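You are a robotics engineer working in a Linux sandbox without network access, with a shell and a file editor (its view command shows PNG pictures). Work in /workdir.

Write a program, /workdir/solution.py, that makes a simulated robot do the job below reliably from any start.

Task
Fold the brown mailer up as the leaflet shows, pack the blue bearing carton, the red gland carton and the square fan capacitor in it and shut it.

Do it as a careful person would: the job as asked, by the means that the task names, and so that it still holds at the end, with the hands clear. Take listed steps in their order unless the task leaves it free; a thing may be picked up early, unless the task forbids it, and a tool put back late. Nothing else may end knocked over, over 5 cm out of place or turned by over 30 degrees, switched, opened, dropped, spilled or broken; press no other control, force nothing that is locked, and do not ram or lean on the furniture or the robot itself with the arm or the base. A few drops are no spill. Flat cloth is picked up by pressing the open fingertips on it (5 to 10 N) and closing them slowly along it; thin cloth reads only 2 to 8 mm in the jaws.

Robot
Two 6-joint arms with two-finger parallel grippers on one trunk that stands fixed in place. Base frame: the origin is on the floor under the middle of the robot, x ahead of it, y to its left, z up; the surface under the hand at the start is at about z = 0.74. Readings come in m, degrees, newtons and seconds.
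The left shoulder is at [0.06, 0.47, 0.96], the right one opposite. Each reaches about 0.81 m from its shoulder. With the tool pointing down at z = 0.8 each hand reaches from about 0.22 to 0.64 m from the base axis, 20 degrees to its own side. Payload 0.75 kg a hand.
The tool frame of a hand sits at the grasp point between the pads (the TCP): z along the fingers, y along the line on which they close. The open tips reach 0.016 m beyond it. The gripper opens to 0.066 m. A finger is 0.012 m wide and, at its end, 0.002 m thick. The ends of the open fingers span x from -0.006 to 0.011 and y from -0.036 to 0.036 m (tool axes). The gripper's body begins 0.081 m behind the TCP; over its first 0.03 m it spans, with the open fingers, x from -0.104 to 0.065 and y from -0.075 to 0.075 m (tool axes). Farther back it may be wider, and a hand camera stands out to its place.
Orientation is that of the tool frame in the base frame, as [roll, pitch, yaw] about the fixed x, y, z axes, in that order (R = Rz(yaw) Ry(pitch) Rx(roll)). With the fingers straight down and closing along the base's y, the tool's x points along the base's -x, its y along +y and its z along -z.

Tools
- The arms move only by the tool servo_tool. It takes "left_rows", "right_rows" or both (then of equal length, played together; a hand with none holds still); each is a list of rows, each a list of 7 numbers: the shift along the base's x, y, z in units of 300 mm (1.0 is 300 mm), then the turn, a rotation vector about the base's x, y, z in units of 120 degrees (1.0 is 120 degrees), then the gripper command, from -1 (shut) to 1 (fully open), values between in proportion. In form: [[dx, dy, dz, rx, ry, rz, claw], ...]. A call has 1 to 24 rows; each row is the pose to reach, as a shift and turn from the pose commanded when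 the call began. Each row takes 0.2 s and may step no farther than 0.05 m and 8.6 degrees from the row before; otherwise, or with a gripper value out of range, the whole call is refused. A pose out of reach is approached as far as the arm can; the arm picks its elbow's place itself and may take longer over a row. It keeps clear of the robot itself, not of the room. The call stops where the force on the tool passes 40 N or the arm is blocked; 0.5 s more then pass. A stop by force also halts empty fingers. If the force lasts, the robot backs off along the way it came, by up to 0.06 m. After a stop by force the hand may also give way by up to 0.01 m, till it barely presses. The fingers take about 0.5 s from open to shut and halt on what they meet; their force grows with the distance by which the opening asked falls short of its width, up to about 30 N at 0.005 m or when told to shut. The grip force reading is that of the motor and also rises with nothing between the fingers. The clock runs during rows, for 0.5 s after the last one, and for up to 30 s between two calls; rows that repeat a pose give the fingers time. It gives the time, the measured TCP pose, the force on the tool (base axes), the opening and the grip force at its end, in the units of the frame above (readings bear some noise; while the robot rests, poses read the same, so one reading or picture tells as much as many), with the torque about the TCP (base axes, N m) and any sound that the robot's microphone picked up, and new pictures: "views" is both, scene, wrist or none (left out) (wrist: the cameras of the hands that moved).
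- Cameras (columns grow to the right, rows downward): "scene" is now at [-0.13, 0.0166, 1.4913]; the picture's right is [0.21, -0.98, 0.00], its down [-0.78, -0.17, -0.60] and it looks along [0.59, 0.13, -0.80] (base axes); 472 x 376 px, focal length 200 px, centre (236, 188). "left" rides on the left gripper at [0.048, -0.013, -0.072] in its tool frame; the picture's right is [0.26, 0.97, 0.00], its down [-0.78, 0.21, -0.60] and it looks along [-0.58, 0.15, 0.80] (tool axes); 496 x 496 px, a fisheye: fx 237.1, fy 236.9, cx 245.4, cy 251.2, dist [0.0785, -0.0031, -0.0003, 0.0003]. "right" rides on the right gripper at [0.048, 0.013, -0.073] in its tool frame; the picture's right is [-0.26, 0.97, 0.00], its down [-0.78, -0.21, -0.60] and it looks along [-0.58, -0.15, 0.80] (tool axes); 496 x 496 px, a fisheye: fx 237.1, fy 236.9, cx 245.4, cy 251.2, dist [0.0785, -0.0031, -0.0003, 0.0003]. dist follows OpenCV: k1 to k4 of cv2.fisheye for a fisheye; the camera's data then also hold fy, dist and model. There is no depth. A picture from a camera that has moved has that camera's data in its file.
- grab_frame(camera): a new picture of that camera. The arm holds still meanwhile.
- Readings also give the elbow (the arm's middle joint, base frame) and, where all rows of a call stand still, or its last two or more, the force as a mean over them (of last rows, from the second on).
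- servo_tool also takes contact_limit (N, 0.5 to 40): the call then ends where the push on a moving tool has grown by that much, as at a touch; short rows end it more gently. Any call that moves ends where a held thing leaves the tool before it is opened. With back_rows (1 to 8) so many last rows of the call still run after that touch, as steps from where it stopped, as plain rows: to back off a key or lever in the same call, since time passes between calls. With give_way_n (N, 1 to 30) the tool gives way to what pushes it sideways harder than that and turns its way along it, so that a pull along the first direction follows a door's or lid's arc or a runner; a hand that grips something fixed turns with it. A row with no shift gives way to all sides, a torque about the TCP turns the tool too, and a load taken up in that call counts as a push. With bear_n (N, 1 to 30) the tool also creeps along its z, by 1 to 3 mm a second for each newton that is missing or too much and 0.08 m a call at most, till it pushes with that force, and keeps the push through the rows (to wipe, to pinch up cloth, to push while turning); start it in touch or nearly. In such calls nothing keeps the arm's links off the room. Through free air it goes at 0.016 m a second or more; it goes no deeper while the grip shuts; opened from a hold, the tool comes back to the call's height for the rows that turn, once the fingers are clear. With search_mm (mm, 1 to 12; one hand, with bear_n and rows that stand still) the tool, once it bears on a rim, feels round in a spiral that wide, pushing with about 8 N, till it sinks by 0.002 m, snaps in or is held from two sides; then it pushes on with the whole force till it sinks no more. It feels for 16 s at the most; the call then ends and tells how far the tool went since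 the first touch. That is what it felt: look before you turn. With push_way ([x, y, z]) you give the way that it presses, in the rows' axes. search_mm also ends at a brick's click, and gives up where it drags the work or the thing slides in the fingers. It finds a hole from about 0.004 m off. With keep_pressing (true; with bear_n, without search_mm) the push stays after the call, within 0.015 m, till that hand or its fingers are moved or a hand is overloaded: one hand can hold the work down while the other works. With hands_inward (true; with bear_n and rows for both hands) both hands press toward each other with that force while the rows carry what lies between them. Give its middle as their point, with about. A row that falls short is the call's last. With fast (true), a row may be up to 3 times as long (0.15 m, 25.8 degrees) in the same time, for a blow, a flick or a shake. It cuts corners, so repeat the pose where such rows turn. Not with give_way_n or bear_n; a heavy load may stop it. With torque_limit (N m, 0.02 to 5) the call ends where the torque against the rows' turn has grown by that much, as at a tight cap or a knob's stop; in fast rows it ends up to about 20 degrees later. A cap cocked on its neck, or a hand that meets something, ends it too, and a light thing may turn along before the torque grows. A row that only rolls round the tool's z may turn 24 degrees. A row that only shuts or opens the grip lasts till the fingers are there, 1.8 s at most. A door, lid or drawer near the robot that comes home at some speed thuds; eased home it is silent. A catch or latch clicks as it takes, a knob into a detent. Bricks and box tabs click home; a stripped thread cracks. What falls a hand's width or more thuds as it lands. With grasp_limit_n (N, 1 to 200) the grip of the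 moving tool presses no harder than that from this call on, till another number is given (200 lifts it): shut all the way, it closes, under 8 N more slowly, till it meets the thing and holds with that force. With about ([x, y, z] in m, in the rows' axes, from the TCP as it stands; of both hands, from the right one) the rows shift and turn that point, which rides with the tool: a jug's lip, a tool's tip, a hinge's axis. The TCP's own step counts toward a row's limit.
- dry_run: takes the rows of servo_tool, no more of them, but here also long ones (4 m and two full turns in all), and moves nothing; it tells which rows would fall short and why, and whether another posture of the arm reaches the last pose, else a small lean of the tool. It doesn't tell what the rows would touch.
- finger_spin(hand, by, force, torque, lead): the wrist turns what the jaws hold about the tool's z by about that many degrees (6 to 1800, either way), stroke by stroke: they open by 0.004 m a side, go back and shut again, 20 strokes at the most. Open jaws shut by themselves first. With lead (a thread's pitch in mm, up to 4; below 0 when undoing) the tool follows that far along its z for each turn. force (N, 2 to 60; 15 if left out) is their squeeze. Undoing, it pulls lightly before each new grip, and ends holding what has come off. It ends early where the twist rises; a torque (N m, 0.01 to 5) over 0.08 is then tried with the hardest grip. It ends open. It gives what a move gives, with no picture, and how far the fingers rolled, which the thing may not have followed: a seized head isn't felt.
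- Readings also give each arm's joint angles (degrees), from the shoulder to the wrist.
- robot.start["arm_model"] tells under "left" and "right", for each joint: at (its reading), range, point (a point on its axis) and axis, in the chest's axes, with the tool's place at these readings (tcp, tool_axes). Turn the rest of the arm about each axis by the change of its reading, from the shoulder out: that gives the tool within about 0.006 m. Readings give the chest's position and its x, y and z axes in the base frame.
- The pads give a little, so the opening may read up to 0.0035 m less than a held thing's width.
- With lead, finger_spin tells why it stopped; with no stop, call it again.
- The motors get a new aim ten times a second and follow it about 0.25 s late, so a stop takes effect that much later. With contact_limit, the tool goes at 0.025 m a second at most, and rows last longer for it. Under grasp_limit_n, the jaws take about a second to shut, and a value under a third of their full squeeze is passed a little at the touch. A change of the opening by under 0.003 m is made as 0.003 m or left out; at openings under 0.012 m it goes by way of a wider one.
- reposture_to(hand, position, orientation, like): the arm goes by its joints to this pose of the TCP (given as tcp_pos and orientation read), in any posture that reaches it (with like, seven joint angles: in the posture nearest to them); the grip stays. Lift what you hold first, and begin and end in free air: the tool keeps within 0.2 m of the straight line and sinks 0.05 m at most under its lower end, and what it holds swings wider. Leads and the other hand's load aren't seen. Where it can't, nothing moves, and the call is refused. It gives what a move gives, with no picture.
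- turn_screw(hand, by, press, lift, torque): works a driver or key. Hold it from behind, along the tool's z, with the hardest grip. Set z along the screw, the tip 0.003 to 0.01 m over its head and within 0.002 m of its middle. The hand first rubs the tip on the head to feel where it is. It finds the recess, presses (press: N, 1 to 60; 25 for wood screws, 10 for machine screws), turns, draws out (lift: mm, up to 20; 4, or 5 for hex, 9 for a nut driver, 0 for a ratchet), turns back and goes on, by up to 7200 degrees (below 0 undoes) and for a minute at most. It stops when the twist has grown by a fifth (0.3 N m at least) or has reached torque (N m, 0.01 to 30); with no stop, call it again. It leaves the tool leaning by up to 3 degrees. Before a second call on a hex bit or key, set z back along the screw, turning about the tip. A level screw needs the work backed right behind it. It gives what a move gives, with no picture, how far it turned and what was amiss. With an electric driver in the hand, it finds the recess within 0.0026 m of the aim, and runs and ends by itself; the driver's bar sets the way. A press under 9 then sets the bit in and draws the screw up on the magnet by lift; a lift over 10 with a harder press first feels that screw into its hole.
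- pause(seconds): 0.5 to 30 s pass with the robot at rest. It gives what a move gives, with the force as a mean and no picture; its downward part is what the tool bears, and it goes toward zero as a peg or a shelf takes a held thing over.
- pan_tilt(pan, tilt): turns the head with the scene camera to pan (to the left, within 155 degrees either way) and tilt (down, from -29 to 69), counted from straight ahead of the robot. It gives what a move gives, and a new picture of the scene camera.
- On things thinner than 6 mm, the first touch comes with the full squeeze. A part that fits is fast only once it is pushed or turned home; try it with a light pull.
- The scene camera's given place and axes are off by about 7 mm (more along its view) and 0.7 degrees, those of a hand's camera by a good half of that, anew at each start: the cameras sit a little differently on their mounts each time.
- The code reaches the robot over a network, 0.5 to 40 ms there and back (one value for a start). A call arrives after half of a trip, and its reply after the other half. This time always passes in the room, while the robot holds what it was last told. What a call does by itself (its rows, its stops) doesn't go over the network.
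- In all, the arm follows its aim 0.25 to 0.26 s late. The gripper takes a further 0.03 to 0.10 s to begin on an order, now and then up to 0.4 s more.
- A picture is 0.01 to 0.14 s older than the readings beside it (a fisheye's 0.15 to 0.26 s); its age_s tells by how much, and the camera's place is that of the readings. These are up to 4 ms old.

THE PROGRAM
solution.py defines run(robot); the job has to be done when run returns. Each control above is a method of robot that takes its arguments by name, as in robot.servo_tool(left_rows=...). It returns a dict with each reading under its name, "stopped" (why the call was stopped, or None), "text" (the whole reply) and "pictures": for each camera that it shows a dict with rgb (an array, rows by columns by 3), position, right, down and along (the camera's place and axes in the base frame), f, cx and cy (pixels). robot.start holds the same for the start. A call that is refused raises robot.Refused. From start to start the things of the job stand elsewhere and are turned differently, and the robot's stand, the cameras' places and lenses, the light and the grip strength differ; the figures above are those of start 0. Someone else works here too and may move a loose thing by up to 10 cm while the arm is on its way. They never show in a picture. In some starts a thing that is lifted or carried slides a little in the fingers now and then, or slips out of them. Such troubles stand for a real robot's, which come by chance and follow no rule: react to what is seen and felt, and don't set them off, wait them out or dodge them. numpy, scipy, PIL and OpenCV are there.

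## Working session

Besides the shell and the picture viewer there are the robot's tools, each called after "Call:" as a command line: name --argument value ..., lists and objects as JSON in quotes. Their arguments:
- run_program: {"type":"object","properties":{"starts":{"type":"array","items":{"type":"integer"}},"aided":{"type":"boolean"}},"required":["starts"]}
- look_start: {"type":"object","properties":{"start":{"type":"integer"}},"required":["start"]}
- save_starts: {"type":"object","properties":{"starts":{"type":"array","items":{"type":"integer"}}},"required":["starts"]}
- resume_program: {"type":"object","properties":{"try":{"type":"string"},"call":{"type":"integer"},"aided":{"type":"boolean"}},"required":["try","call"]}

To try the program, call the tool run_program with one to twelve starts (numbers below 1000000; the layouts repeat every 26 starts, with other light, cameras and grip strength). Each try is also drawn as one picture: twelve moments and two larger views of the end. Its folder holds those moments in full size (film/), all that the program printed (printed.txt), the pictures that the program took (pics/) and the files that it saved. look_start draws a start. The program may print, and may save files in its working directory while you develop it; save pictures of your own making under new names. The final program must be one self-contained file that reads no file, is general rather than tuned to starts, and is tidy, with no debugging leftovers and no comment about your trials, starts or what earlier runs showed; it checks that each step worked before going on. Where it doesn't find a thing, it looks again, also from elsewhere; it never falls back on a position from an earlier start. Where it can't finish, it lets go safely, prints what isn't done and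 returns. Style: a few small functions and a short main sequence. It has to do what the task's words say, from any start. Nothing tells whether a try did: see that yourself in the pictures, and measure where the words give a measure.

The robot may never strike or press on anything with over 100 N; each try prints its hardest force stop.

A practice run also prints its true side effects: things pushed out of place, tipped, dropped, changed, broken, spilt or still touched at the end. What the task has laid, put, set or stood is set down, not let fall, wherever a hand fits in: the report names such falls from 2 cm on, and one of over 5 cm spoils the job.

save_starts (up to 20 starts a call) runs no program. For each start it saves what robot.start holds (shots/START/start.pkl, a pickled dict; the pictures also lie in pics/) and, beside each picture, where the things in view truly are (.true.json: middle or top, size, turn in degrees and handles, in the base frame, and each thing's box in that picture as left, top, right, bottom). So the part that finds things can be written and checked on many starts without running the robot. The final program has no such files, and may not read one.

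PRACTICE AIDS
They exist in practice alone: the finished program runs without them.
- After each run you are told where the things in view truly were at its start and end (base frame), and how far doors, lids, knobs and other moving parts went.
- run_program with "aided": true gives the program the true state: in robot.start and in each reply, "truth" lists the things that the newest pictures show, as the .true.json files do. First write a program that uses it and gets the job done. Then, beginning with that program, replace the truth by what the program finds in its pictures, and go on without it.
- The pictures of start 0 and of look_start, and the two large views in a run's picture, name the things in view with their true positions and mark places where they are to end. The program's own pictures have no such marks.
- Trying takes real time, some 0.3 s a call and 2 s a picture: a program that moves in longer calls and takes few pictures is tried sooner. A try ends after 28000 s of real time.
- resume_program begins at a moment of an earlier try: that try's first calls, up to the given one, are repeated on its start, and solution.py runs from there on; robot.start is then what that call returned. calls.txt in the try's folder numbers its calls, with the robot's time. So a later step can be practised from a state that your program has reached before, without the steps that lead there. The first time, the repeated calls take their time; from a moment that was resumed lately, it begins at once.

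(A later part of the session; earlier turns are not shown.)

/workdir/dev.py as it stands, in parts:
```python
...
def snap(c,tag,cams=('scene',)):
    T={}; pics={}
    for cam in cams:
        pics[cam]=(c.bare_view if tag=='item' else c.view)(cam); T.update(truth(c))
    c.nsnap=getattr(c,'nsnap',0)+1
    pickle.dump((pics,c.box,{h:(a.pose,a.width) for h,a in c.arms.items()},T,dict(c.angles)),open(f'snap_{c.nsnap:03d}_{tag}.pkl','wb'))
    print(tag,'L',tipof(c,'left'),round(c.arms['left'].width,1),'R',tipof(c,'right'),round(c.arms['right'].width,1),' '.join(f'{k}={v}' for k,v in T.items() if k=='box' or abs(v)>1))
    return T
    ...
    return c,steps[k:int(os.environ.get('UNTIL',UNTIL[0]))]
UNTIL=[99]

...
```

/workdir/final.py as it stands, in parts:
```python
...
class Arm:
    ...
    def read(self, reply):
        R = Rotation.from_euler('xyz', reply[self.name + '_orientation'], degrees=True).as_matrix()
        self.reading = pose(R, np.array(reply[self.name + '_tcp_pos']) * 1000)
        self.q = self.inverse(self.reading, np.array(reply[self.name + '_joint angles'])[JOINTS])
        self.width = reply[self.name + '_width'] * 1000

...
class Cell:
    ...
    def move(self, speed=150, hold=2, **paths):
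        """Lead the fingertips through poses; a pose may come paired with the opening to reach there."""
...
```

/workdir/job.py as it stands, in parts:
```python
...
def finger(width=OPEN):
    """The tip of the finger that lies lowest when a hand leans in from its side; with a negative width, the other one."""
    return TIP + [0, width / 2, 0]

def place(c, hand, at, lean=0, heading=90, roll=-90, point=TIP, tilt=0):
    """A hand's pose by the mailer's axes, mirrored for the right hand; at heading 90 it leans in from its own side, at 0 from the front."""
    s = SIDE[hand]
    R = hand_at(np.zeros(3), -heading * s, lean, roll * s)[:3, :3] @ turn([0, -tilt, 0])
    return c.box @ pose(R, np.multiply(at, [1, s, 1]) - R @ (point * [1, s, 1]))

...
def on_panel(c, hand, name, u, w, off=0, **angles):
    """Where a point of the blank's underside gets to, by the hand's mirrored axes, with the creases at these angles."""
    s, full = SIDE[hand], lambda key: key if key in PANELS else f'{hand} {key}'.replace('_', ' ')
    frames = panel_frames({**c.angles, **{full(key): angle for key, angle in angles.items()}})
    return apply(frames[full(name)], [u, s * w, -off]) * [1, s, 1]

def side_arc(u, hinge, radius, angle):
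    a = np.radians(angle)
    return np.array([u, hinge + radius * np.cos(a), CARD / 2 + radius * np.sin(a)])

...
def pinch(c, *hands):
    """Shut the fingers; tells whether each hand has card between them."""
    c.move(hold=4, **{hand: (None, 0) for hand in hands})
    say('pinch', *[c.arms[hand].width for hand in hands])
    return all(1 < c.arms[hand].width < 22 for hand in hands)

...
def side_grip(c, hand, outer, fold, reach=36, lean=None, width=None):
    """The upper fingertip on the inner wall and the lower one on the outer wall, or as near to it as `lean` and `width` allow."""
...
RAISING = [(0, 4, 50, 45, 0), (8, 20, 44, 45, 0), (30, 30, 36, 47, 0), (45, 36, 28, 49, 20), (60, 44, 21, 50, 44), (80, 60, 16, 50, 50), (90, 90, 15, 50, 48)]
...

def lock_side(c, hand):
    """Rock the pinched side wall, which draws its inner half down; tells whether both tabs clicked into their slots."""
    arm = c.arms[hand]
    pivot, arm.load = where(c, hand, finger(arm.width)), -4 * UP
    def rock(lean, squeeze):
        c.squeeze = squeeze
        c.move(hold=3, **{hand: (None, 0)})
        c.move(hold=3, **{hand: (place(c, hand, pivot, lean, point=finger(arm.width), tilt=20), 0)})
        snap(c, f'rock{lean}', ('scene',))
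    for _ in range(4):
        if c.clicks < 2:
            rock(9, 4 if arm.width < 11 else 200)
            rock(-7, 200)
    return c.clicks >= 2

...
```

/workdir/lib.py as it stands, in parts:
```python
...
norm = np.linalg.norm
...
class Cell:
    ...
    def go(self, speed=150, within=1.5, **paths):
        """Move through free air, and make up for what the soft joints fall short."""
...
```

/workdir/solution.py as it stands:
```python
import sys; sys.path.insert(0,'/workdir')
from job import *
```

```bash
cd /workdir && cat lg && for s in 4 5 10; do echo == $s; W=260 ./lg 058_start$s 'MARK s5' 'Stopped' | tail -42; done
```

```text
#!/bin/bash
# lg RUN [from-pattern]
f=$(ls -d runs/$1*/log.txt); for x in $f; do echo "== $x"; sed -n "/${2:-.}/,/${3:-NEVER}/p" $x | sed 's/box=//; s/[LR]\(front\|back\)E=\(89\|90\)[0-9.]* *//g; s/[LR]wing=[01]\.[0-9] *//g; s/stopped in row//; s/; the commanded pose is now the measured one//' | cut -c1-${W:-215}; done
== 4
look l r n 587 moved 1.7 [401.1  10.3  -1.1] err [-2.9  3.3 -0.1] back=69/? LfrontE=-32/-24.5 RfrontE=-32/-22.5
pinch 2.0
look l r n 371 moved 2.3 [399.8   9.4  -0.6] err [-3.2  3.4  0.4] LfrontE=-32/-24.6 RfrontE=-32/-22.6
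swept L [42.3 58.3 34.3] 0.0 R [ 57.7 -85.4  47. ] 2.0 ([0.402, 0.005, 0.741], 0.0, 0) LbackE=169.0 RbackE=-5.4 back=87.6 LfrontE=-24.7
pinch L [-55.7  60.   24.5] 7.1 R [ 57.6 -86.7  46.8] 2.0 ([0.401, 0.003, 0.742], 0.0, 0) LfrontE=172.0 RbackE=-5.4 front=91.6 LbackE=86.7 back=87.9
look l r n 389 moved 3.0 [399.3   6.6  -0.6] err [-2.7  2.6  0.4] LbackE=81/? RfrontE=-32/-22.7
ears L [-59.9 202.  130.2] 50.3 R [ 58.  -84.   46.8] 2.0 ([0.402, 0.004, 0.741], -1.0, 0) RbackE=-5.5 back=88.0 Rinner=17.1 RfrontE=-22.7 Linner=17.2 front=87.9
pinch 8.2
shut L [-10.9  93.8  33.7] 8.2 R [ 59.1 -86.   46.7] 2.0 ([0.402, 0.001, 0.741], 0.0, 0) Linner=121.6 Ltop=57.9 Louter=90.5 RbackE=-5.5 back=87.9
rock9 L [-15.8  96.7  29.2] 10.9 R [ 55.5 -82.3  47.1] 2.0 ([0.399, 0.005, 0.742], 0.0, 0) Linner=119.9 Louter=90.4 Ltop=58.2 RbackE=-5.5 back=87.9
rock-7 L [-14.6  97.3  29.4] 9.2 R [ 56.4 -83.5  47.1] 2.0 ([0.4, 0.004, 0.742], 0.0, 0) Linner=119.0 Louter=90.4 Ltop=60.6 RbackE=-5.5 back=87.9 front=88.0
rock9 L [-16.2  97.2  27.8] 10.9 R [ 55.1 -82.   46.9] 2.0 ([0.398, 0.005, 0.742], 0.0, 0) Linner=119.9 Louter=90.4 Ltop=58.3 RbackE=-5.5 back=87.9 front=88.0
rock-7 L [-14.4  97.2  28.1] 8.8 R [ 56.3 -83.6  46.9] 2.0 ([0.4, 0.004, 0.742], 0.0, 0) Linner=118.9 Louter=90.4 Ltop=60.7 RbackE=-5.5 back=87.9 front=88.0
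rock9 L [-16.   96.5  27.5] 10.9 R [ 55.4 -82.3  46.9] 2.0 ([0.399, 0.005, 0.742], 0.0, 0) Linner=119.9 Louter=90.4 Ltop=58.2 RbackE=-5.5 back=87.9 front=88.0
rock-7 L [-15.1  97.3  27.8] 8.8 R [ 56.  -83.4  46.9] 2.0 ([0.399, 0.004, 0.742], 0.0, 0) Linner=118.9 Louter=90.4 Ltop=60.7 RbackE=-5.5 back=87.9 front=88.0
rock9 L [-16.6  96.   27.1] 10.9 R [ 55.5 -82.8  46.9] 2.0 ([0.398, 0.004, 0.742], 0.0, 0) Linner=119.8 Louter=90.4 Ltop=58.4 RbackE=-5.5 back=87.9 front=88.0
rock-7 L [-15.1  97.1  27.7] 8.8 R [ 56.3 -83.7  46.9] 2.0 ([0.399, 0.004, 0.742], 0.0, 0) Linner=118.8 Louter=90.4 Ltop=60.8 RbackE=-5.5 back=87.9 front=88.1
   !! 639.8 [' 3 (left hand): the held thing left the tool']
   !! 646.9 [' 4 (left hand): the held thing left the tool']
pinch 8.2
shut L [-13.   94.4  31.2] 8.2 R [ 58.4 -85.5  46.9] 2.0 ([0.401, 0.001, 0.742], 0.0, 0) Linner=120.6 Louter=90.4 Ltop=59.0 RbackE=-5.5 back=87.8
rock9 L [-17.4  95.9  27.4] 10.9 R [ 55.3 -82.4  47.1] 2.0 ([0.398, 0.004, 0.742], 0.0, 0) Linner=119.7 Louter=90.4 Ltop=58.4 RbackE=-5.5 back=87.8 front=88.1
rock-7 L [-15.7  95.5  27.2] 8.8 R [ 56.6 -84.1  47.7] 2.0 ([0.4, 0.002, 0.742], 1.0, 0) Linner=118.9 Louter=90.4 Ltop=60.8 RbackE=-5.5 back=87.7 front=88.1
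rock9 L [-16.9  96.1  26. ] 11.2 R [ 55.5 -82.6  47.7] 2.0 ([0.398, 0.004, 0.742], 0.0, 0) Linner=119.8 Louter=90.4 Ltop=58.1 RbackE=-5.5 back=87.7 front=88.1
rock-7 L [-16.5  96.2  26.7] 8.8 R [ 56.8 -83.6  48. ] 2.0 ([0.399, 0.003, 0.743], 1.0, 1) Linner=118.9 Louter=90.4 Ltop=60.8 RbackE=-5.5 back=87.7 front=88.1
rock9 L [-17.7  95.6  25.9] 11.2 R [ 55.8 -82.7  47.8] 2.0 ([0.398, 0.004, 0.743], 1.0, 0) Linner=120.1 Louter=90.4 Ltop=57.8 RbackE=-5.5 back=87.7 front=88.1
rock-7 L [-15.2  96.5  26.2] 8.8 R [ 57.1 -83.8  48.4] 2.0 ([0.4, 0.003, 0.743], 0.0, 1) Linner=118.9 Louter=90.4 Ltop=60.7 RbackE=-5.5 back=87.7 front=88.1
rock9 L [-17.7  95.6  25.8] 11.2 R [ 55.9 -82.7  48.1] 2.0 ([0.398, 0.004, 0.743], 0.0, 0) Linner=119.7 Louter=90.4 Ltop=58.4 RbackE=-5.5 back=87.6 front=88.1
rock-7 L [-16.   96.3  26. ] 8.8 R [ 56.8 -83.8  48.2] 2.0 ([0.4, 0.003, 0.743], 0.0, 1) Linner=118.8 Louter=90.4 Ltop=60.9 RbackE=-5.5 back=87.6 front=88.1
   !! 685.8 [' 5 (left hand): the held thing left the tool']
   !! 692.4 [' 4 (left hand): the held thing left the tool']
pinch 8.2
shut L [-13.8  94.1  30.1] 8.2 R [ 58.7 -86.   47.6] 2.0 ([0.402, 0.001, 0.742], 0.0, 0) Linner=120.9 Louter=90.4 Ltop=58.6 RbackE=-5.5 back=87.8 front=88.1
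rock9 L [-17.2  94.8  27.1] 11.2 R [ 56.6 -84.1  47.2] 2.0 ([0.4, 0.003, 0.742], 0.0, 0) Linner=119.4 Louter=90.4 Ltop=58.7 RbackE=-5.5 back=87.9 front=88.1
rock-7 L [-15.7  95.5  26.7] 8.8 R [ 57.4 -84.7  47.9] 2.0 ([0.401, 0.002, 0.742], 0.0, 0) Linner=118.7 Louter=90.4 Ltop=60.9 RbackE=-5.5 back=87.8 front=88.1
rock9 L [-18.6  95.4  24.9] 11.2 R [ 55.5 -83.1  47.7] 2.0 ([0.399, 0.004, 0.742], 0.0, 0) Linner=119.8 Louter=90.4 Ltop=58.3 RbackE=-5.5 back=87.8 front=88.1
rock-7 L [-17.4  95.7  25. ] 8.8 R [ 56.9 -84.2  47.6] 2.0 ([0.4, 0.002, 0.742], 0.0, 1) Linner=118.5 Louter=90.4 Ltop=61.1 RbackE=-5.5 back=87.8 front=88.1
rock9 L [-18.5  95.4  24.5] 11.2 R [ 55.8 -83.   47.9] 2.0 ([0.398, 0.004, 0.743], 0.0, 0) Linner=119.8 Louter=90.4 Ltop=58.2 RbackE=-5.5 back=87.7 front=88.1
rock-7 L [-16.3  95.3  24.4] 8.8 R [ 57.6 -84.7  48.1] 2.0 ([0.401, 0.002, 0.743], 0.0, 1) Linner=118.8 Louter=90.4 Ltop=60.8 RbackE=-5.5 back=87.7 front=88.1
rock9 L [-18.7  95.9  24.1] 11.2 R [ 55.8 -82.7  48.2] 2.0 ([0.398, 0.004, 0.743], 0.0, 0) Linner=119.8 Louter=90.4 Ltop=58.2 RbackE=-5.5 back=87.7 front=88.1
rock-7 L [-16.4  95.7  24.7] 8.8 R [ 57.5 -84.4  48.3] 2.0 ([0.401, 0.003, 0.743], 0.0, 1) Linner=118.7 Louter=90.4 Ltop=60.9 RbackE=-5.6 back=87.7 front=88.2
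Stopped because the tabs of the left side would not click in. Not done: fold the left side, fold the right side, seat the side walls, pack the blue bearing carton, pack the red gland carton, pack the square fan capacitor, bend the tuck flap, fold the wings in,
== 5
== runs/058_start5/log.txt
MARK s5 call 444 t 565.7
look l r n 573 moved 2.3 [394.3  -4.1   0.4] err [ 3.3 -3.1 -0.6] back=69/? LfrontE=-32/-24.5 RfrontE=-32/-23.9
pinch 2.1
look l r n 415 moved 3.4 [393.8  -7.4   0.4] err [ 1.8 -4.4 -0.6] LfrontE=-32/-24.6 RfrontE=-32/-24.0
swept L [40.9 58.4 36.9] 0.0 R [ 57.8 -84.6  46.2] 1.9 ([0.391, -0.004, 0.741], 1.0, 0) LbackE=165.2 RbackE=-5.8 back=87.3 LfrontE=-24.6
pinch L [-54.   61.7  24.7] 7.0 R [ 57.8 -86.   46.2] 1.9 ([0.391, -0.006, 0.742], 1.0, 0) LfrontE=172.0 RbackE=-6.1 front=92.3 LbackE=85.2 back=87.5
look l r n 403 moved 2.9 [394.4  -9.5  -0.1] err [ 2.4 -3.5 -0.1] LbackE=96/? RfrontE=-32/-24.1
ears L [-62.8 203.5 130.4] 50.2 R [ 58.  -83.7  46.2] 1.9 ([0.392, -0.006, 0.741], 0.0, 0) RbackE=-6.5 back=87.6 Rinner=15.7 RfrontE=-24.1 Linner=14.2 front=87.8
pinch 2.2
shut L [-10.5  95.9  30.2] 2.2 R [ 56.7 -82.3  46.2] 1.9 ([0.389, -0.006, 0.742], 2.0, 0) RbackE=-5.9 LbackE=84.8 Louter=8.0 Linner=79.7 Ltop=5.1 back=87.3
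rock9 L [-11.2  98.2  25.3] 4.3 R [ 54.1 -79.6  46. ] 2.1 ([0.385, -0.003, 0.742], 2.0, 0) LfrontE=88.5 RbackE=-6.0 LbackE=84.8 Louter=8.0 Linner=79.7 Ltop=5.1 back=86.9
rock-7 L [-11.1  96.5  25.5] 3.0 R [ 54.5 -80.4  46.2] 1.9 ([0.386, -0.004, 0.742], 2.0, 0) LfrontE=91.3 RbackE=-6.4 LbackE=84.8 Louter=8.0 Linner=79.6 Ltop=5.1 back=86.9 front=91.0
rock9 L [-12.1  98.2  24.7] 4.5 R [ 53.7 -79.7  46.1] 2.1 ([0.385, -0.003, 0.742], 2.0, 1) LfrontE=88.6 RbackE=-6.1 LbackE=84.8 Louter=8.0 Linner=79.6 Ltop=5.1 back=87.2
rock-7 L [-11.7  96.7  25. ] 3.0 R [ 54.3 -80.3  46.1] 1.9 ([0.386, -0.004, 0.742], 2.0, 0) LfrontE=91.4 RbackE=-6.5 LbackE=84.8 Louter=8.0 Linner=79.6 Ltop=5.1 back=86.9 front=90.6
rock9 L [-12.2  97.7  24.2] 4.5 R [ 54.2 -80.2  46.1] 2.1 ([0.386, -0.004, 0.742], 2.0, 1) LfrontE=88.8 RbackE=-6.4 LbackE=84.8 Louter=8.1 Linner=79.6 Ltop=5.1 back=87.5
rock-7 L [-11.2  96.3  24.7] 3.2 R [ 54.9 -80.7  45.8] 1.9 ([0.387, -0.004, 0.742], 2.0, 0) LfrontE=91.3 RbackE=-6.5 LbackE=84.8 Louter=8.1 Linner=79.6 Ltop=5.1 back=87.0 front=90.2
rock9 L [-11.4  98.4  24.1] 4.2 R [ 54.2 -80.2  46. ] 2.1 ([0.386, -0.003, 0.742], 1.0, 1) LfrontE=88.6 RbackE=-6.3 LbackE=84.8 Louter=8.1 Linner=79.6 Ltop=5.1 back=87.2
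rock-7 L [-11.6  96.5  24.9] 3.0 R [ 54.7 -80.7  46.1] 1.9 ([0.387, -0.004, 0.742], 2.0, 0) LfrontE=91.5 RbackE=-6.6 LbackE=84.8 Louter=8.1 Linner=79.6 Ltop=5.1 back=86.9 front=89.5
pinch 2.2
shut L [-10.4  96.7  28.9] 2.2 R [ 55. -81.  46.] 1.9 ([0.387, -0.004, 0.742], 2.0, 0) RbackE=-6.6 LbackE=84.8 Louter=6.7 Ltop=3.7 Linner=67.7 back=86.8
rock9 L [-11.1  99.7  25.6] 4.8 R [ 53.5 -79.5  45.9] 2.1 ([0.385, -0.003, 0.742], 2.0, 0) LfrontE=87.4 RbackE=-6.5 LbackE=84.8 Louter=6.8 Ltop=3.7 Linner=67.7 back=86.7
rock-7 L [-10.7  97.8  25.8] 3.0 R [ 54.2 -79.9  46.1] 1.9 ([0.386, -0.003, 0.742], 1.0, 0) LfrontE=91.1 RbackE=-6.8 LbackE=84.8 Louter=6.8 Ltop=3.7 Linner=67.7 back=86.8 front=91.3
rock9 L [-11.8  98.8  24.6] 4.5 R [ 53.7 -79.5  46.1] 2.1 ([0.385, -0.003, 0.742], 2.0, 0) LfrontE=88.3 RbackE=-6.6 LbackE=84.8 Louter=6.8 Ltop=3.7 Linner=67.7 back=86.9
rock-7 L [-12.1  97.   25.3] 3.0 R [ 53.8 -80.   46. ] 2.1 ([0.386, -0.003, 0.742], 2.0, 0) LfrontE=91.3 RbackE=-6.7 LbackE=84.8 Louter=6.8 Ltop=3.7 Linner=67.7 back=86.7 front=90.5
rock9 L [-12.4  99.6  24. ] 4.6 R [ 53.3 -79.5  46. ] 2.1 ([0.385, -0.003, 0.742], 2.0, 1) LfrontE=87.8 RbackE=-6.6 LbackE=84.8 Louter=6.8 Ltop=3.7 Linner=67.7 back=87.2
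rock-7 L [-12.3  97.5  23.8] 3.0 R [ 53.8 -80.   46. ] 2.1 ([0.386, -0.003, 0.742], 2.0, 0) LfrontE=91.2 RbackE=-6.7 LbackE=84.8 Louter=6.8 Ltop=3.7 Linner=67.7 back=86.7 front=91.1
rock9 L [-12.1  99.4  24.7] 4.6 R [ 53.4 -79.5  46. ] 2.1 ([0.385, -0.002, 0.743], 1.0, 1) LfrontE=88.1 RbackE=-6.6 LbackE=84.8 Louter=6.8 Ltop=3.7 Linner=67.7 back=87.8
rock-7 L [-12.2  97.5  24.1] 3.0 R [ 54.1 -80.1  46. ] 1.9 ([0.386, -0.003, 0.742], 1.0, 0) LfrontE=91.1 RbackE=-6.8 LbackE=84.8 Louter=6.9 Ltop=3.7 Linner=67.7 back=86.8 front=90.2
pinch 2.2
shut L [-11.1  97.1  28.5] 2.2 R [ 55.  -80.6  46. ] 2.1 ([0.386, -0.004, 0.742], 2.0, 0) RbackE=-6.7 LbackE=84.8 Louter=6.7 Ltop=3.7 Linner=68.0 back=86.7
rock9 L [-11.4  98.8  24.1] 4.8 R [ 53.9 -79.9  45.8] 2.1 ([0.385, -0.003, 0.742], 2.0, 0) LfrontE=87.8 RbackE=-5.9 LbackE=84.8 Louter=6.8 Ltop=3.7 Linner=68.0 back=86.4
rock-7 L [-10.6  97.6  24.3] 3.0 R [ 54.1 -80.2  45.9] 2.1 ([0.386, -0.003, 0.742], 2.0, 0) RbackE=-6.6 LbackE=84.8 Louter=6.8 Ltop=3.7 Linner=68.0 back=86.7
rock9 L [-11.5  98.7  23. ] 4.6 R [ 53.7 -79.8  46. ] 2.1 ([0.385, -0.003, 0.742], 2.0, 0) LfrontE=88.1 RbackE=-6.5 LbackE=84.8 Louter=6.8 Ltop=3.7 Linner=68.0 back=86.6
rock-7 L [-11.2  97.3  24. ] 3.0 R [ 54.1 -80.4  45.9] 2.1 ([0.386, -0.003, 0.742], 2.0, 0) LfrontE=91.0 RbackE=-6.6 LbackE=84.8 Louter=6.9 Ltop=3.7 Linner=68.0 back=86.8 front=90.9
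rock9 L [-11.6  98.9  23.2] 4.5 R [ 53.3 -79.4  45.7] 2.1 ([0.385, -0.003, 0.742], 2.0, 1) LfrontE=88.6 RbackE=-6.5 LbackE=84.8 Louter=6.9 Ltop=3.7 Linner=68.0 back=87.0
rock-7 L [-12.6  97.   23.4] 3.0 R [ 54. -80.  46.] 2.1 ([0.385, -0.003, 0.742], 2.0, 0) LfrontE=91.5 RbackE=-6.6 LbackE=84.8 Louter=6.9 Ltop=3.7 Linner=68.0 back=86.6 front=90.8
rock9 L [-13.   98.1  23.4] 4.5 R [ 53.3 -79.4  45.8] 2.1 ([0.384, -0.003, 0.743], 2.0, 1) RbackE=-6.3 LbackE=84.8 Louter=6.9 Ltop=3.7 Linner=68.0 back=87.4
rock-7 L [-12.5  97.4  23.6] 3.0 R [ 54.1 -80.   46. ] 2.1 ([0.386, -0.003, 0.742], 2.0, 0) RbackE=-6.4 LbackE=84.8 Louter=6.9 Ltop=3.7 Linner=68.0 back=86.6 front=90.2
Stopped because the tabs of the left side would not click in. Not done: fold the left side, fold the right side, seat the side walls, pack the blue bearing carton, pack the red gland carton, pack the square fan capacitor, bend the tuck flap, fold the wings in,
== 10
MARK s6 call 477 t 625.2
look l r n 325 moved 6.4 [401.2  -4.9   2.4] err [ 1.2 -3.9  0.4] Linner=90/99.2 RfrontE=-32/-24.4 Ltop=90/81.2
swept L [-10.5  95.2  38.5] 9.2 R [ 42.4 -62.3  33. ] 0.0 ([0.399, -0.002, 0.741], 2.0, 0) Ltop=81.3 RbackE=167.3 Linner=99.1 Louter=90.4 back=87.5 front=87.6
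pinch L [-10.4  94.8  38.4] 9.2 R [-56.  -58.9  25. ] 8.1 ([0.399, -0.002, 0.741], 2.0, 0) RfrontE=172.0 Ltop=81.3 Linner=99.1 Louter=90.4 front=87.7 RbackE=85.9
look l r n 411 moved 1.4 [401.   -6.1   2.2] err [ 2.  -4.1  0.2] Linner=90/98.9 RbackE=98/? Ltop=90/81.4
ears L [-10.5  95.7  38.3] 9.2 R [ -57.7 -194.9  133. ] 50.0 ([0.399, -0.002, 0.741], 2.0, 0) Ltop=81.5 Linner=98.9 Louter=90.4 front=87.8 back=87.6 Rinner=15.1
   !! 697.8 [' 5 (right hand): the held thing left the tool']
pinch 8.1
shut L [-10.7  95.5  38.5] 9.2 R [-15.8 -95.7  28.7] 8.1 ([0.399, -0.002, 0.742], 2.0, 0) Ltop=81.5 Rinner=121.4 Router=90.4 Linner=98.9 Louter=90.4 Rtop=58.1 
rock9 L [-13.7  92.2  38.7] 9.2 R [-27.4 -97.5  18.2] 11.1 ([0.394, -0.006, 0.742], 1.0, 0) Ltop=81.5 Router=90.4 Rinner=119.6 Linner=98.9 Louter=90.3 Rtop=58.8 
rock-7 L [-11.6  93.1  39.9] 9.2 R [-25.2 -98.1  19.5] 9.2 ([0.397, -0.005, 0.743], 1.0, 1) Ltop=81.6 Rinner=118.9 Router=90.4 Linner=98.8 Louter=90.4 Rtop=60.7 
rock9 L [-14.   91.7  39.9] 9.2 R [-28.4 -97.8  17.4] 10.7 ([0.394, -0.007, 0.743], 0.0, 1) Ltop=81.6 Router=90.4 Rinner=119.4 Linner=98.8 Louter=90.3 Rtop=59.2 
rock-7 L [-11.8  93.   40.3] 9.2 R [-25.5 -98.1  18.8] 8.9 ([0.397, -0.005, 0.744], 1.0, 2) Ltop=81.5 Rinner=118.7 Router=90.4 Linner=98.8 Louter=90.4 Rtop=61.0 
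rock9 L [-13.6  91.5  40. ] 9.2 R [-28.2 -97.7  17.1] 11.1 ([0.395, -0.007, 0.744], 0.0, 2) Ltop=81.5 Router=90.4 Rinner=119.5 Linner=98.9 Louter=90.3 Rtop=58.7 
rock-7 L [-11.9  92.4  41. ] 9.2 R [-25.7 -98.9  18.6] 8.9 ([0.398, -0.006, 0.745], 0.0, 3) Ltop=81.5 Router=90.4 Rinner=118.7 Linner=98.9 Louter=90.4 Rtop=60.9 
rock9 L [-12.8  91.8  40.7] 9.2 R [-28.  -97.8  16.4] 11.1 ([0.396, -0.007, 0.744], 0.0, 3) Ltop=81.5 Router=90.4 Rinner=119.3 Linner=98.9 Louter=90.3 Rtop=59.3 
rock-7 L [-12.1  91.9  41. ] 9.2 R [-26.1 -99.3  17.7] 9.2 ([0.398, -0.007, 0.746], 0.0, 4) Ltop=81.4 Router=90.4 Rinner=118.4 Linner=99.0 Louter=90.4 Rtop=61.3 
   !! 737.4 [' 4 (right hand): the held thing left the tool']
   !! 744.6 [' 4 (right hand): the held thing left the tool']
pinch 8.5
shut L [-9.1 94.8 41.6] 8.9 R [-22.4 -96.2  21.7] 8.5 ([0.402, -0.003, 0.744], 2.0, 2) Ltop=81.2 Linner=99.1 Louter=90.4 Rinner=119.9 Router=90.4 Rtop=59.7 
rock9 L [-11.8  92.5  41.5] 8.9 R [-29.5 -96.8  18.3] 11.1 ([0.399, -0.005, 0.744], 2.0, 2) Ltop=81.2 Linner=99.2 Louter=90.3 Router=90.3 Rinner=119.0 Rtop=59.6 
rock-7 L [-9.9 93.9 41.8] 9.2 R [-29.1 -97.   20. ] 8.9 ([0.401, -0.004, 0.746], 1.0, 5) Ltop=81.2 Linner=99.2 Louter=90.4 Rinner=118.5 Router=90.4 Rtop=61.1 front=87.9
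rock9 L [-12.2  92.1  42.1] 9.2 R [-31.4 -96.9  16.9] 11.8 ([0.399, -0.006, 0.746], 1.0, 5) Ltop=81.2 Linner=99.2 Louter=90.3 Router=90.3 Rinner=118.6 Rtop=59.4 
rock-7 L [-9.5 93.3 43.5] 9.2 R [-29.4 -98.1  18.2] 8.9 ([0.403, -0.005, 0.749], 0.0, 7) Ltop=81.1 Linner=99.3 Louter=90.4 Router=90.3 Rinner=117.9 Rtop=61.8 front=87.3
rock9 L [-11.2  91.7  43.4] 9.2 R [-31.3 -97.2  15.7] 11.8 ([0.401, -0.006, 0.748], 1.0, 7) Ltop=81.1 Linner=99.3 Louter=90.4 Router=90.3 Rinner=118.6 Rtop=59.5 front=86.7
rock-7 L [-9.6 92.5 44.6] 9.2 R [-29.6 -98.5  16.9] 8.9 ([0.404, -0.006, 0.75], 0.0, 9) Ltop=81.1 Linner=99.3 Louter=90.4 Router=90.4 Rinner=118.5 Rtop=61.2 front=86.5
rock9 L [-11.5  91.2  44.4] 9.2 R [-31.7 -97.9  14.3] 11.8 ([0.402, -0.007, 0.75], 1.0, 8) Ltop=81.0 Linner=99.4 Louter=90.3 Router=90.3 Rinner=118.9 Rtop=59.1 front=86.1
rock-7 L [-10.1  91.6  45.4] 9.2 R [-29.7 -99.1  15.6] 8.9 ([0.404, -0.007, 0.752], 0.0, 11) Ltop=81.0 Linner=99.4 Louter=90.4 Router=90.4 Rinner=118.7 Rtop=61.0 front=85.8
   !! 783.7 [' 5 (right hand): the held thing left the tool']
   !! 790.1 [' 4 (right hand): the held thing left the tool']
pinch 8.5
shut L [-6.8 94.8 45.5] 8.9 R [-21.8 -96.4  21.5] 8.5 ([0.411, -0.002, 0.749], 4.0, 7) Ltop=80.9 Linner=99.4 Louter=90.4 Rinner=119.4 Router=90.4 Rtop=60.3 front=86.1
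rock9 L [-8.6 92.9 45.2] 8.9 R [-27.7 -96.7  19.6] 11.1 ([0.407, -0.004, 0.749], 3.0, 7) Ltop=80.9 Linner=99.4 Louter=90.4 Router=90.3 Rinner=118.4 Rtop=60.2 front=86.1
rock-7 L [-7.1 93.9 45.7] 8.9 R [-28.  -97.1  19.9] 8.9 ([0.408, -0.004, 0.751], 2.0, 9) Ltop=80.9 Linner=99.4 Louter=90.4 Rinner=117.5 Router=90.4 Rtop=62.2 front=85.9
rock9 L [-8.8 92.6 45.5] 8.9 R [-30.5 -96.8  16.5] 11.5 ([0.407, -0.005, 0.751], 2.0, 9) Ltop=80.9 Linner=99.4 Louter=90.3 Router=90.3 Rinner=118.7 Rtop=59.7 front=85.5
rock-7 L [-6.6 93.9 46.4] 9.2 R [-29.3 -97.1  18.2] 8.9 ([0.409, -0.004, 0.753], 1.0, 12) Ltop=80.9 Linner=99.5 Louter=90.4 Router=90.4 Rinner=118.6 Rtop=61.0 front=85.4
rock9 L [-8.5 92.2 46.3] 8.9 R [-31.1 -97.1  15.4] 11.5 ([0.408, -0.006, 0.752], 1.0, 11) Ltop=80.9 Linner=99.5 Louter=90.3 Router=90.3 Rinner=118.7 Rtop=59.6 front=85.0
rock-7 L [-6.3 93.3 47.2] 9.2 R [-28.9 -97.7  16.6] 8.9 ([0.411, -0.005, 0.754], 1.0, 13) Ltop=80.9 Linner=99.5 Louter=90.4 Router=90.3 Rinner=118.0 Rtop=61.7 front=84.8
rock9 L [-8.6 91.6 47.2] 8.9 R [-30.5 -97.6  15.6] 11.5 ([0.408, -0.006, 0.754], 1.0, 12) Ltop=80.8 Linner=99.5 Louter=90.4 Router=90.3 Rinner=118.4 Rtop=60.0 front=84.3
rock-7 L [-7.3 92.7 47.2] 9.2 R [-29.4 -98.6  15.7] 8.9 ([0.41, -0.005, 0.754], 1.0, 13) Ltop=80.8 Linner=99.5 Louter=90.4 Router=90.4 Rinner=117.8 Rtop=62.0 front=83.9
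Stopped because the tabs of the right side would not click in. Not done: fold the right side, seat the side walls, pack the blue bearing carton, pack the red gland carton, pack the square fan capacitor, bend the tuck flap, fold the wings in, shut the lid
```

```bash
cd /workdir && grep -n -A22 "^def side_grip" job_054.py | cut -c1-220; ls runs | tail -15; W=200 ./lg 056 'ears' | head -40; W=200 ./lg 057 'ears' | head -30; grep -h "MARK s[56]" runs/058_start{4,5,10}/log.txt
```

```text
406:def side_grip(c, hand, outer, fold, reach=36, lean=None, width=None):
407-    """The upper fingertip on the inner wall and the lower one on the outer wall, or as near to it as `lean` and `width` allow."""
408-    top = min(.47 * fold, 64)
409-    upper = on_panel(c, hand, 'inner', -12, 168.2 + reach, outer=outer, top=top, inner=fold - top)
410-    lower = on_panel(c, hand, 'outer', -12, 127.7, outer=outer)
411-    if lean is None:
412-        lean, width = np.degrees(np.arctan2(upper[2] - lower[2], lower[1] - upper[1])), norm(upper - lower)
413-    return place(c, hand, upper, lean, point=finger(-width), tilt=np.interp(lean, [10, 45], [20, 6])), width
414-
415-def side_path(c, hand):
416-    return [side_grip(c, hand, *a) for a in (
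417-        (0, 4, 50, 45, 0), (8, 20, 44, 45, 0), (30, 30, 42, 47, 0), (45, 36, 40, 49, 20), (60, 44, 37, 50, 54), (80, 60, 36, 50, 60),
418-        (90, 90), (90, 112), (90, 135), (90, 155), (90, 170), (90, 180))]
419-
420-def roll_side(c, hand):
421-    """Raise the side wall with one finger and roll its inner half over the ears with the other."""
422-    c.move(**{hand: (place(c, hand, [-12, 245, 60], 45), 0)})
423-    c.go(**{hand: place(c, hand, [-12, 240, 7], 45)})
424-    for grip in side_path(c, hand):
425-        c.move(60, **{hand: grip})
426-    pinch(c, hand)
427-    snap(c, 'shut', ('scene', hand))
428-    c.move(**{hand: side_grip(c, hand, 90, 180, 39, -6, 9)[0]})
052_start1
052_start2
052_start4
052_start7
053_start2
054_start2
055_start2
056_start2
057_start2
058_start10
058_start4
058_start5
058_start6
058_start8
058_start9
== runs/056_start2/log.txt
ears L [-61.4 200.  131.8] 49.8 R [ 54.  -85.6  47.1] 2.1 ([0.404, -0.003, 0.741], 0.0, 0) RbackE=-4.2 back=87.8 Rinner=16.9 RfrontE=-25.0 Linner=18.3 front=86.9
roll L [ -9.9 221.    2.4] 0.0 R [ 55.8 -87.9  46.9] 2.1 ([0.405, -0.006, 0.742], 1.0, 0) RbackE=-3.9 Linner=17.8 back=87.5 Rinner=16.9 RfrontE=-25.0
roll L [-12.3 207.5  30.2] 0.0 R [ 55.9 -88.   46.9] 2.1 ([0.404, -0.007, 0.741], 1.0, 0) Linner=32.7 RbackE=-3.5 Ltop=5.4 Louter=3.8 back=87.5 Rinner=16.8 LfrontE=88.1
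roll L [-13.8 179.7  73.1] 0.0 R [ 55.7 -87.8  46.9] 2.1 ([0.403, -0.007, 0.742], 1.0, 0) Linner=36.6 RbackE=-3.1 Ltop=8.3 Louter=24.0 back=87.5 LfrontE=88.1
roll L [-12.7 161.5  84.2] 19.8 R [ 55.7 -87.8  46.9] 2.1 ([0.404, -0.007, 0.742], 1.0, 0) Linner=39.2 RbackE=-3.3 Ltop=9.3 Louter=39.7 back=87.5 LfrontE=88.1 LbackE=84.7
roll L [-11.9 142.3  76. ] 54.1 R [ 55.6 -87.8  46.9] 2.1 ([0.404, -0.007, 0.742], 1.0, 0) Linner=37.0 RbackE=-3.3 Ltop=8.7 Louter=60.0 LfrontE=88.1 LbackE=85.9 back=87.5
roll L [-11.6 102.6  69.4] 60.2 R [ 55.6 -87.7  46.9] 2.1 ([0.404, -0.007, 0.741], 1.0, 0) Ltop=8.0 RbackE=-3.3 Linner=36.2 Louter=87.4 back=87.5
roll L [-10.5  83.1  52.7] 53.6 R [ 55.6 -87.7  46.9] 2.1 ([0.404, -0.007, 0.741], 1.0, 0) Ltop=36.2 Louter=90.4 RbackE=-3.3 Linner=49.9 back=87.5
roll L [-10.9  81.9  48.9] 45.8 R [ 55.8 -87.9  46.9] 2.1 ([0.403, -0.007, 0.741], 2.0, 0) Ltop=42.8 Louter=90.4 Linner=62.5 RbackE=-2.8 back=87.5
roll L [-11.5  83.9  38. ] 34.6 R [ 55.8 -88.   46.9] 2.2 ([0.403, -0.007, 0.741], 2.0, 0) Ltop=43.0 Linner=94.6 Louter=88.4 RbackE=-2.7 back=87.5 front=86.9
roll L [-12.5  88.5  32.7] 23.8 R [ 54.7 -87.   47. ] 2.1 ([0.403, -0.006, 0.741], 1.0, 0) Linner=115.0 Louter=89.6 Ltop=41.0 RbackE=-3.0 back=87.5 front=86.9
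roll L [-12.5  92.3  30.8] 15.4 R [ 54.6 -86.8  47. ] 2.1 ([0.402, -0.006, 0.741], 1.0, 0) Linner=126.4 Louter=90.4 Ltop=42.8 RbackE=-3.0 back=87.5 front=86.9
roll L [-12.6  95.6  30.1] 10.9 R [ 54.3 -86.6  47. ] 2.1 ([0.403, -0.005, 0.742], 1.0, 0) Linner=122.4 Louter=90.5 Ltop=55.8 RbackE=-3.2 back=87.6 front=86.9
pinch 9.6
shut L [-12.4  95.9  30. ] 9.6 R [ 54.3 -86.8  47. ] 2.1 ([0.403, -0.005, 0.742], 1.0, 0) Linner=121.3 Louter=90.5 Ltop=58.2 RbackE=-3.2 back=87.6 front=86.9
rock9 L [-13.3  96.4  28.6] 11.2 R [ 52.8 -85.1  47. ] 2.1 ([0.401, -0.004, 0.742], 1.0, 0) Linner=119.0 Louter=90.3 Ltop=59.0 RbackE=-3.5 back=87.6
rock-7 L [-13.9  98.   27.5] 9.0 R [ 52.5 -84.9  47. ] 2.1 ([0.401, -0.003, 0.741], 1.0, 0) Linner=119.0 Louter=90.4 Ltop=60.6 RbackE=-3.7 back=87.6 front=87.0
rock9 L [-15.6  97.5  24. ] 11.4 R [ 51.7 -83.6  47.1] 2.1 ([0.4, -0.002, 0.742], 1.0, 0) Linner=119.3 Louter=90.4 Ltop=58.8 RbackE=-3.8 back=87.6 front=87.0
rock-7 L [-15.4  97.9  24. ] 9.0 R [ 51.9 -84.6  46.8] 2.1 ([0.4, -0.003, 0.742], 1.0, 0) Linner=118.9 Louter=90.4 Ltop=60.7 RbackE=-4.0 back=87.6 front=87.0
rock9 L [-16.1  98.7  22.3] 11.4 R [ 50.7 -82.9  46.9] 2.1 ([0.399, -0.001, 0.742], 1.0, 0) Louter=90.3 Linner=119.0 Ltop=59.1 RbackE=-4.3 back=87.6 front=87.0
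rock-7 L [-14.3  98.2  23.3] 9.0 R [ 52.3 -84.9  46.9] 2.1 ([0.401, -0.003, 0.742], 1.0, 0) Linner=118.8 Louter=90.4 Ltop=60.9 RbackE=-4.6 back=87.6 front=87.0
rock9 L [-16.5  98.8  22.1] 11.4 R [ 50.5 -83.   46.9] 2.1 ([0.399, -0.001, 0.742], 1.0, 0) Louter=90.3 Linner=118.9 Ltop=59.2 RbackE=-4.8 back=87.6 front=87.0
rock-7 L [-14.6  98.6  22.8] 9.0 R [ 52.3 -84.7  47. ] 2.1 ([0.401, -0.003, 0.742], 1.0, 1) Linner=118.8 Louter=90.4 Ltop=60.9 RbackE=-5.0 back=87.6 front=87.0
rock9 L [-16.3  98.9  21.7] 11.0 R [ 50.6 -82.9  47. ] 2.1 ([0.399, -0.002, 0.742], 1.0, 0) Louter=90.3 Linner=118.9 Ltop=59.4 RbackE=-5.1 back=87.6 front=87.0
rock-7 L [-16.   98.3  23. ] 9.0 R [ 51.8 -84.8  46.9] 2.1 ([0.4, -0.003, 0.742], 1.0, 1) Linner=118.4 Louter=90.4 Ltop=61.2 RbackE=-5.0 back=87.6 front=87.0
Stopped because the tabs of the left side would not click in. Not done: fold the left side
== runs/057_start2/log.txt
ears L [-59.6 203.7 132.4] 50.2 R [ 53.5 -85.8  48.8] 1.9 ([0.405, -0.005, 0.741], 1.0, 0) RbackE=-4.8 back=88.1 Rinner=16.9 RfrontE=-24.9 Linner=18.3 front=87.3
roll L [ -8.5 221.6   4.7] 0.0 R [ 54.9 -87.6  48.7] 1.9 ([0.406, -0.007, 0.742], 1.0, 0) RbackE=-4.9 Linner=17.5 back=87.9 Rinner=16.9 RfrontE=-24.9
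roll L [-12.5 207.4  32.4] 0.0 R [ 55.  -87.8  48.8] 1.9 ([0.404, -0.008, 0.741], 1.0, 0) Linner=33.5 RbackE=-4.9 Ltop=5.9 Louter=3.2 back=87.8 Rinner=16.9 
roll L [-11.8 177.9  67.2] 0.0 R [ 54.9 -87.7  48.8] 1.9 ([0.404, -0.008, 0.742], 1.0, 0) Linner=43.9 RbackE=-4.9 Ltop=11.1 Louter=18.6 back=87.8 LbackE=85.2
roll L [-12.8 158.5  70.7] 19.8 R [ 54.9 -87.6  48.8] 1.9 ([0.404, -0.008, 0.741], 1.0, 0) Linner=39.3 RbackE=-4.9 Ltop=9.3 Louter=41.3 LbackE=85.2 back=87.8
roll L [-11.7 141.2  64.5] 43.5 R [ 54.8 -87.6  48.8] 1.9 ([0.404, -0.008, 0.741], 1.0, 0) Ltop=6.3 RbackE=-4.9 Linner=31.9 Louter=63.3 LbackE=86.5 back=87.9
roll L [-11.3 111.1  61.5] 50.6 R [ 54.8 -87.6  48.8] 1.9 ([0.404, -0.008, 0.741], 1.0, 0) Ltop=5.3 RbackE=-4.9 Louter=88.3 Linner=29.5 back=87.9
roll L [-9.9 94.5 54.4] 47.7 R [ 54.8 -87.7  48.8] 1.9 ([0.404, -0.008, 0.741], 1.0, 0) Ltop=39.3 Louter=90.4 RbackE=-4.9 Linner=43.1 back=87.9
roll L [-9.9 87.5 48.2] 41.9 R [ 54.7 -87.6  48.8] 1.9 ([0.404, -0.008, 0.741], 1.0, 0) Ltop=61.9 Louter=90.4 RbackE=-4.9 Linner=45.0 back=87.9
roll L [-11.5  86.   41.5] 32.2 R [ 55.  -88.   48.8] 1.9 ([0.404, -0.008, 0.742], 2.0, 0) Ltop=93.4 Louter=88.8 Linner=38.2 RbackE=-4.9 back=87.9
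   !! 601.6 [' 6 (left hand): the held thing left the tool']
roll L [-10.2  87.8  35.4] 24.0 R [ 55.  -88.1  48.8] 1.9 ([0.404, -0.008, 0.742], 2.0, 0) Ltop=98.1 Louter=88.9 Linner=54.8 RbackE=-4.9 back=87.9 front=87.2
roll L [-10.9  88.4  36.1] 18.1 R [ 55.2 -88.7  48.7] 1.9 ([0.405, -0.009, 0.742], 2.0, 0) Ltop=97.7 Louter=89.1 Linner=63.5 RbackE=-4.9 back=87.9 front=87.2
roll L [-10.3  89.3  37.4] 18.1 R [ 54.9 -88.3  48.7] 1.9 ([0.405, -0.008, 0.742], 1.0, 0) Ltop=97.4 Linner=63.9 Louter=89.1 RbackE=-4.9 back=87.8 front=87.2
pinch 17.9
shut L [-10.2  89.3  37.4] 17.9 R [ 55.  -88.3  48.6] 1.9 ([0.405, -0.008, 0.741], 1.0, 0) Ltop=96.9 Linner=64.6 Louter=89.1 RbackE=-4.9 back=87.8 front=87.2
rock9 L [-9.8 92.6 38.6] 9.8 R [ 55.3 -88.5  49. ] 1.9 ([0.405, -0.008, 0.742], 1.0, 0) Ltop=72.3 Linner=107.8 Louter=89.9 RbackE=-4.9 back=87.6 front=87.1
   !! 614.6 ['heard: click, click']
rock-7 L [-11.5  94.1  37.1] 9.3 R [ 54.3 -87.1  49.1] 1.9 ([0.404, -0.007, 0.742], 1.0, 0) Ltop=81.0 Linner=99.4 Louter=90.4 RbackE=-4.9 back=87.6 front=87.1
MARK s6 call 487 t 615.6
MARK s5 call 401 t 523.7
MARK s5 call 444 t 565.7
MARK s5 call 413 t 540.2
MARK s6 call 477 t 625.2
```

```bash
cd /workdir && cp job.py job_058.py && python3 - <<'E'
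import re
s=open('job.py').read()
a=s.index('def side_grip'); b=s.index('def lock_side')
s=s[:a]+'''def side_grip(c, hand, fold, reach, lean=None, width=None):
    """The upper fingertip on the inner wall and the lower one on the outer wall, or as near to it as `lean` and `width` allow."""
    top = min(.47 * fold, 64)
    upper = on_panel(c, hand, 'inner', -12, 168.2 + reach, outer=90, top=top, inner=fold - top)
    lower = on_panel(c, hand, 'outer', -12, 127.7, outer=90)
    if lean is None:
        lean, width = np.degrees(np.arctan2(upper[2] - lower[2], lower[1] - upper[1])), norm(upper - lower)
    return place(c, hand, upper, lean, point=finger(-width), tilt=np.interp(lean, [10, 45], [20, 6])), width

def raise_side(c, hand):
    """Lift the side wall by its end, then push it upright close to its top crease, so that this will bend most."""
    at = lambda radius, angle, width=0: (place(c, hand, side_arc(-12, 98.2, radius, angle), np.interp(angle, [15, 50], [45, 50]), point=finger(-width), tilt=6), width)
    c.move(**{hand: at(158, 22)})
    c.go(**{hand: at(142, 2.2)})
    c.move(60, **{hand: [at(120, 1), at(113, 15)]})
    c.move(100, **{hand: [at(112 - angle / 14, angle) for angle in range(28, 101, 12)]})
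    snap(c, 'up', ('scene',))
    c.move(**{hand: [at(110, 80), at(112, 60), at(112, 42), at(78, 34)]})
    snap(c, 'off', ('scene',))
    c.move(80, **{hand: [at(77, 48), at(77, 62, 20), at(77, 76, 40), at(77, 90, 46)]})
    snap(c, 'near', ('scene',))

ROLLING = [(60, 8, 50, 46), (90, 11, 50, 44), (115, 16, 46, 40), (135, 26), (155, 33), (170, 36), (180, 37)]

def roll_side(c, hand, stages):
    """Roll the side wall over the ears and pinch it."""
    for stage in stages:
        c.move(60, **{hand: side_grip(c, hand, *stage)})
        snap(c, 'roll', ('scene',))
    pinch(c, hand)
    snap(c, 'shut', ('scene',))
    c.move(**{hand: side_grip(c, hand, 180, 39, -6, 9)[0]})

'''+s[b:]
s=s.replace('''    c.move(**{hand: (place(c, hand, [-12, 245, 60], 45), 0)})
    c.go(**{hand: place(c, hand, [-12, 240, 7], 45)})
    for lead_in in (RAISING, ROLLING[-2:0:-1], ROLLING[-2:0:-1]):
        c.arms[hand].load = np.zeros(3)
        roll_side(c, hand, lead_in + ROLLING)
''','''    raise_side(c, hand)
    for stages in (ROLLING, *[ROLLING[:3:-1] + ROLLING[3:]] * 2):
        c.arms[hand].load = np.zeros(3)
        roll_side(c, hand, stages)
''')
open('job.py','w').write(s)
E
sed -i 's/^UNTIL=\[99\]/UNTIL=[7]/' dev.py; cat fake.py | head -70; RUN=058_start5 UNTIL=7 python3 fake.py s5 | tail -30
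```

```text
"""offline kinematic check of solution.run from a checkpoint"""
import os,sys,pickle,glob,numpy as np,lib,dev
from lib import *
def boxpts(x,y,z,n=4): return np.stack(np.meshgrid(np.linspace(*x,n),np.linspace(*y,2*n),np.linspace(*z,n)),-1).reshape(-1,3)
def parts(w,side):
    F=[]
    for s in (1,-1):
        sec=np.array([[16,-2,8,0,2],[-20,-15,16,3.6,19],[-40,-22,24,5.6,25],[-55,-27,30,6,27],[-72,-27,30,6,28]],float)
        for z in np.arange(16,-73,-4):
            x0,x1,y0,y1=[np.interp(-z,-sec[:,0],sec[:,k]) for k in (1,2,3,4)]
            F+=[[x,s*(y+w/2),z] for x in np.linspace(x0,x1,4) for y in (y0,y1)]
    return {'finger':np.array(F),'rail':boxpts((-38,30),(-76,76),(-103,-72),6),'fish':boxpts((30,66),(-13*side-18,-13*side+18),(-92,-70)),
            'd405':np.vstack([boxpts((-113,-60),(-22,22),(-135,-94)),boxpts((-60,-38),(-22,22),(-115,-95))]),'wrist':boxpts((-37,37),(-30,30),(-230,-103),5)}
def panel_gap(P,name):
    q=OUTLINES[name]; near=np.flatnonzero(abs(P[:,2]-1.5)<25)
    if not len(near): return 99
    d=np.array([-cv2.pointPolygonTest(q,(float(P[i,0]),float(P[i,1])),True) for i in near])
    return np.hypot(np.maximum(d,0),np.maximum(abs(P[near,2]-1.5)-1.5,0)).min()
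def gaps(box,angles,X,w,side,skip=0):
    out={}; F=panel_frames(angles)
    for k,P in parts(w,side).items():
        P=P[P[:,2]<16-skip]
        for n in PANELS:
            g=panel_gap(apply(inv(box@F[n])@X,P),n)
            if g<8: out[k+'/'+n]=round(g)
    return out
class FakeRobot:
    n=0; Refused=KeyboardInterrupt; truth=[dict(name='brown mailer',centre=0,yaw=0,tilt=0)]
    def pause(s,**k): return None
def install(c,verbose=False):
    from scipy.spatial import cKDTree
    st={'t':0}
    def commands(self,arm,steps,hold):
        out=[]
        for X,grip in steps:
            q=arm.inverse(X,arm.aim+arm.offsets,8)-arm.offsets
            out.append((X,grip,q,abs(q-arm.aim).max())); arm.aim,arm.grip=q,grip
        return out
    def play(self,cmds):
        import traceback
        fr=[f for f in traceback.extract_stack() if f.filename.endswith(('job.py','solution.py'))][-1]
        warn={}
        def note(k,v,lo=True):
            warn[k]=round(float((min if lo else max)(warn.get(k,v),v)))
        for i in range(len(next(iter(cmds.values())))):
            st['t']+=.2; pts={}
            for h,a in self.arms.items():
                if h in cmds:
                    X,g,q,dq=cmds[h][i]; a.q=q; a.width=(g if g>0 else 62 if self.squeeze<5 else 45 if self.carrying else 7); self.clicks+=1; e=norm((a.pose-X)[:3,3])+norm(turn_of(a.pose@inv(X)))
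                    if e>1: note(h[0]+' IK',e,0)
                    if abs(q[4])<12: note(h[0]+' q6',abs(q[4]))
                    if dq>14: note(h[0]+' dq',dq,0)
                    m=np.minimum(q-a.limits[:,0],a.limits[:,1]-q)
                    if m.min()<4: note(h[0]+f' lim{m.argmin()}',m.min())
                pts[h]={k:apply(a.pose,P) for k,P in parts(a.width,a.side).items()}
                if h in cmds:
                    for k,P in pts[h].items():
                        if k!='finger' and P[:,2].min()<TABLE+9: note(h[0]+' table '+k,P[:,2].min()-TABLE)
                        d=np.hypot(np.maximum(P[:,0]-170,0),np.maximum(P[:,2]-830,0)).min()
                        if d<15: note(h[0]+' plate '+k,d)
                    if verbose:
                        for k,g in gaps(self.box,self.angles,a.pose,a.width,a.side,25).items(): note(h[0]+' '+k,g)
            d=cKDTree(np.vstack(list(pts['left'].values()))).query(np.vstack(list(pts['right'].values())))[0].min()
            if d<25: note('hands',d)
        if warn: print(f'  {fr.name}:{fr.lineno}',warn)
        return True
    def jump(self,name,X,flip=False):
        a=self.arms[name]; q=a.inverse(X,a.q+a.offsets)
        if (q[4]<0)!=flip: q=np.r_[q[:3], q[3] % 360 - 180, -q[4], q[5] % 360 - 180]
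        a.aim=a.q=a.inverse(X,q)-a.offsets; print('jump',name,a.q)
  roll_side:433 {'l dq': 24}
MARK s6 36
  roll_side:433 {'r dq': 23}
  roll_side:433 {'hands': 21}
  pinch:60 {'hands': 21}
  roll_side:437 {'hands': 12}
MARK s7 71
```

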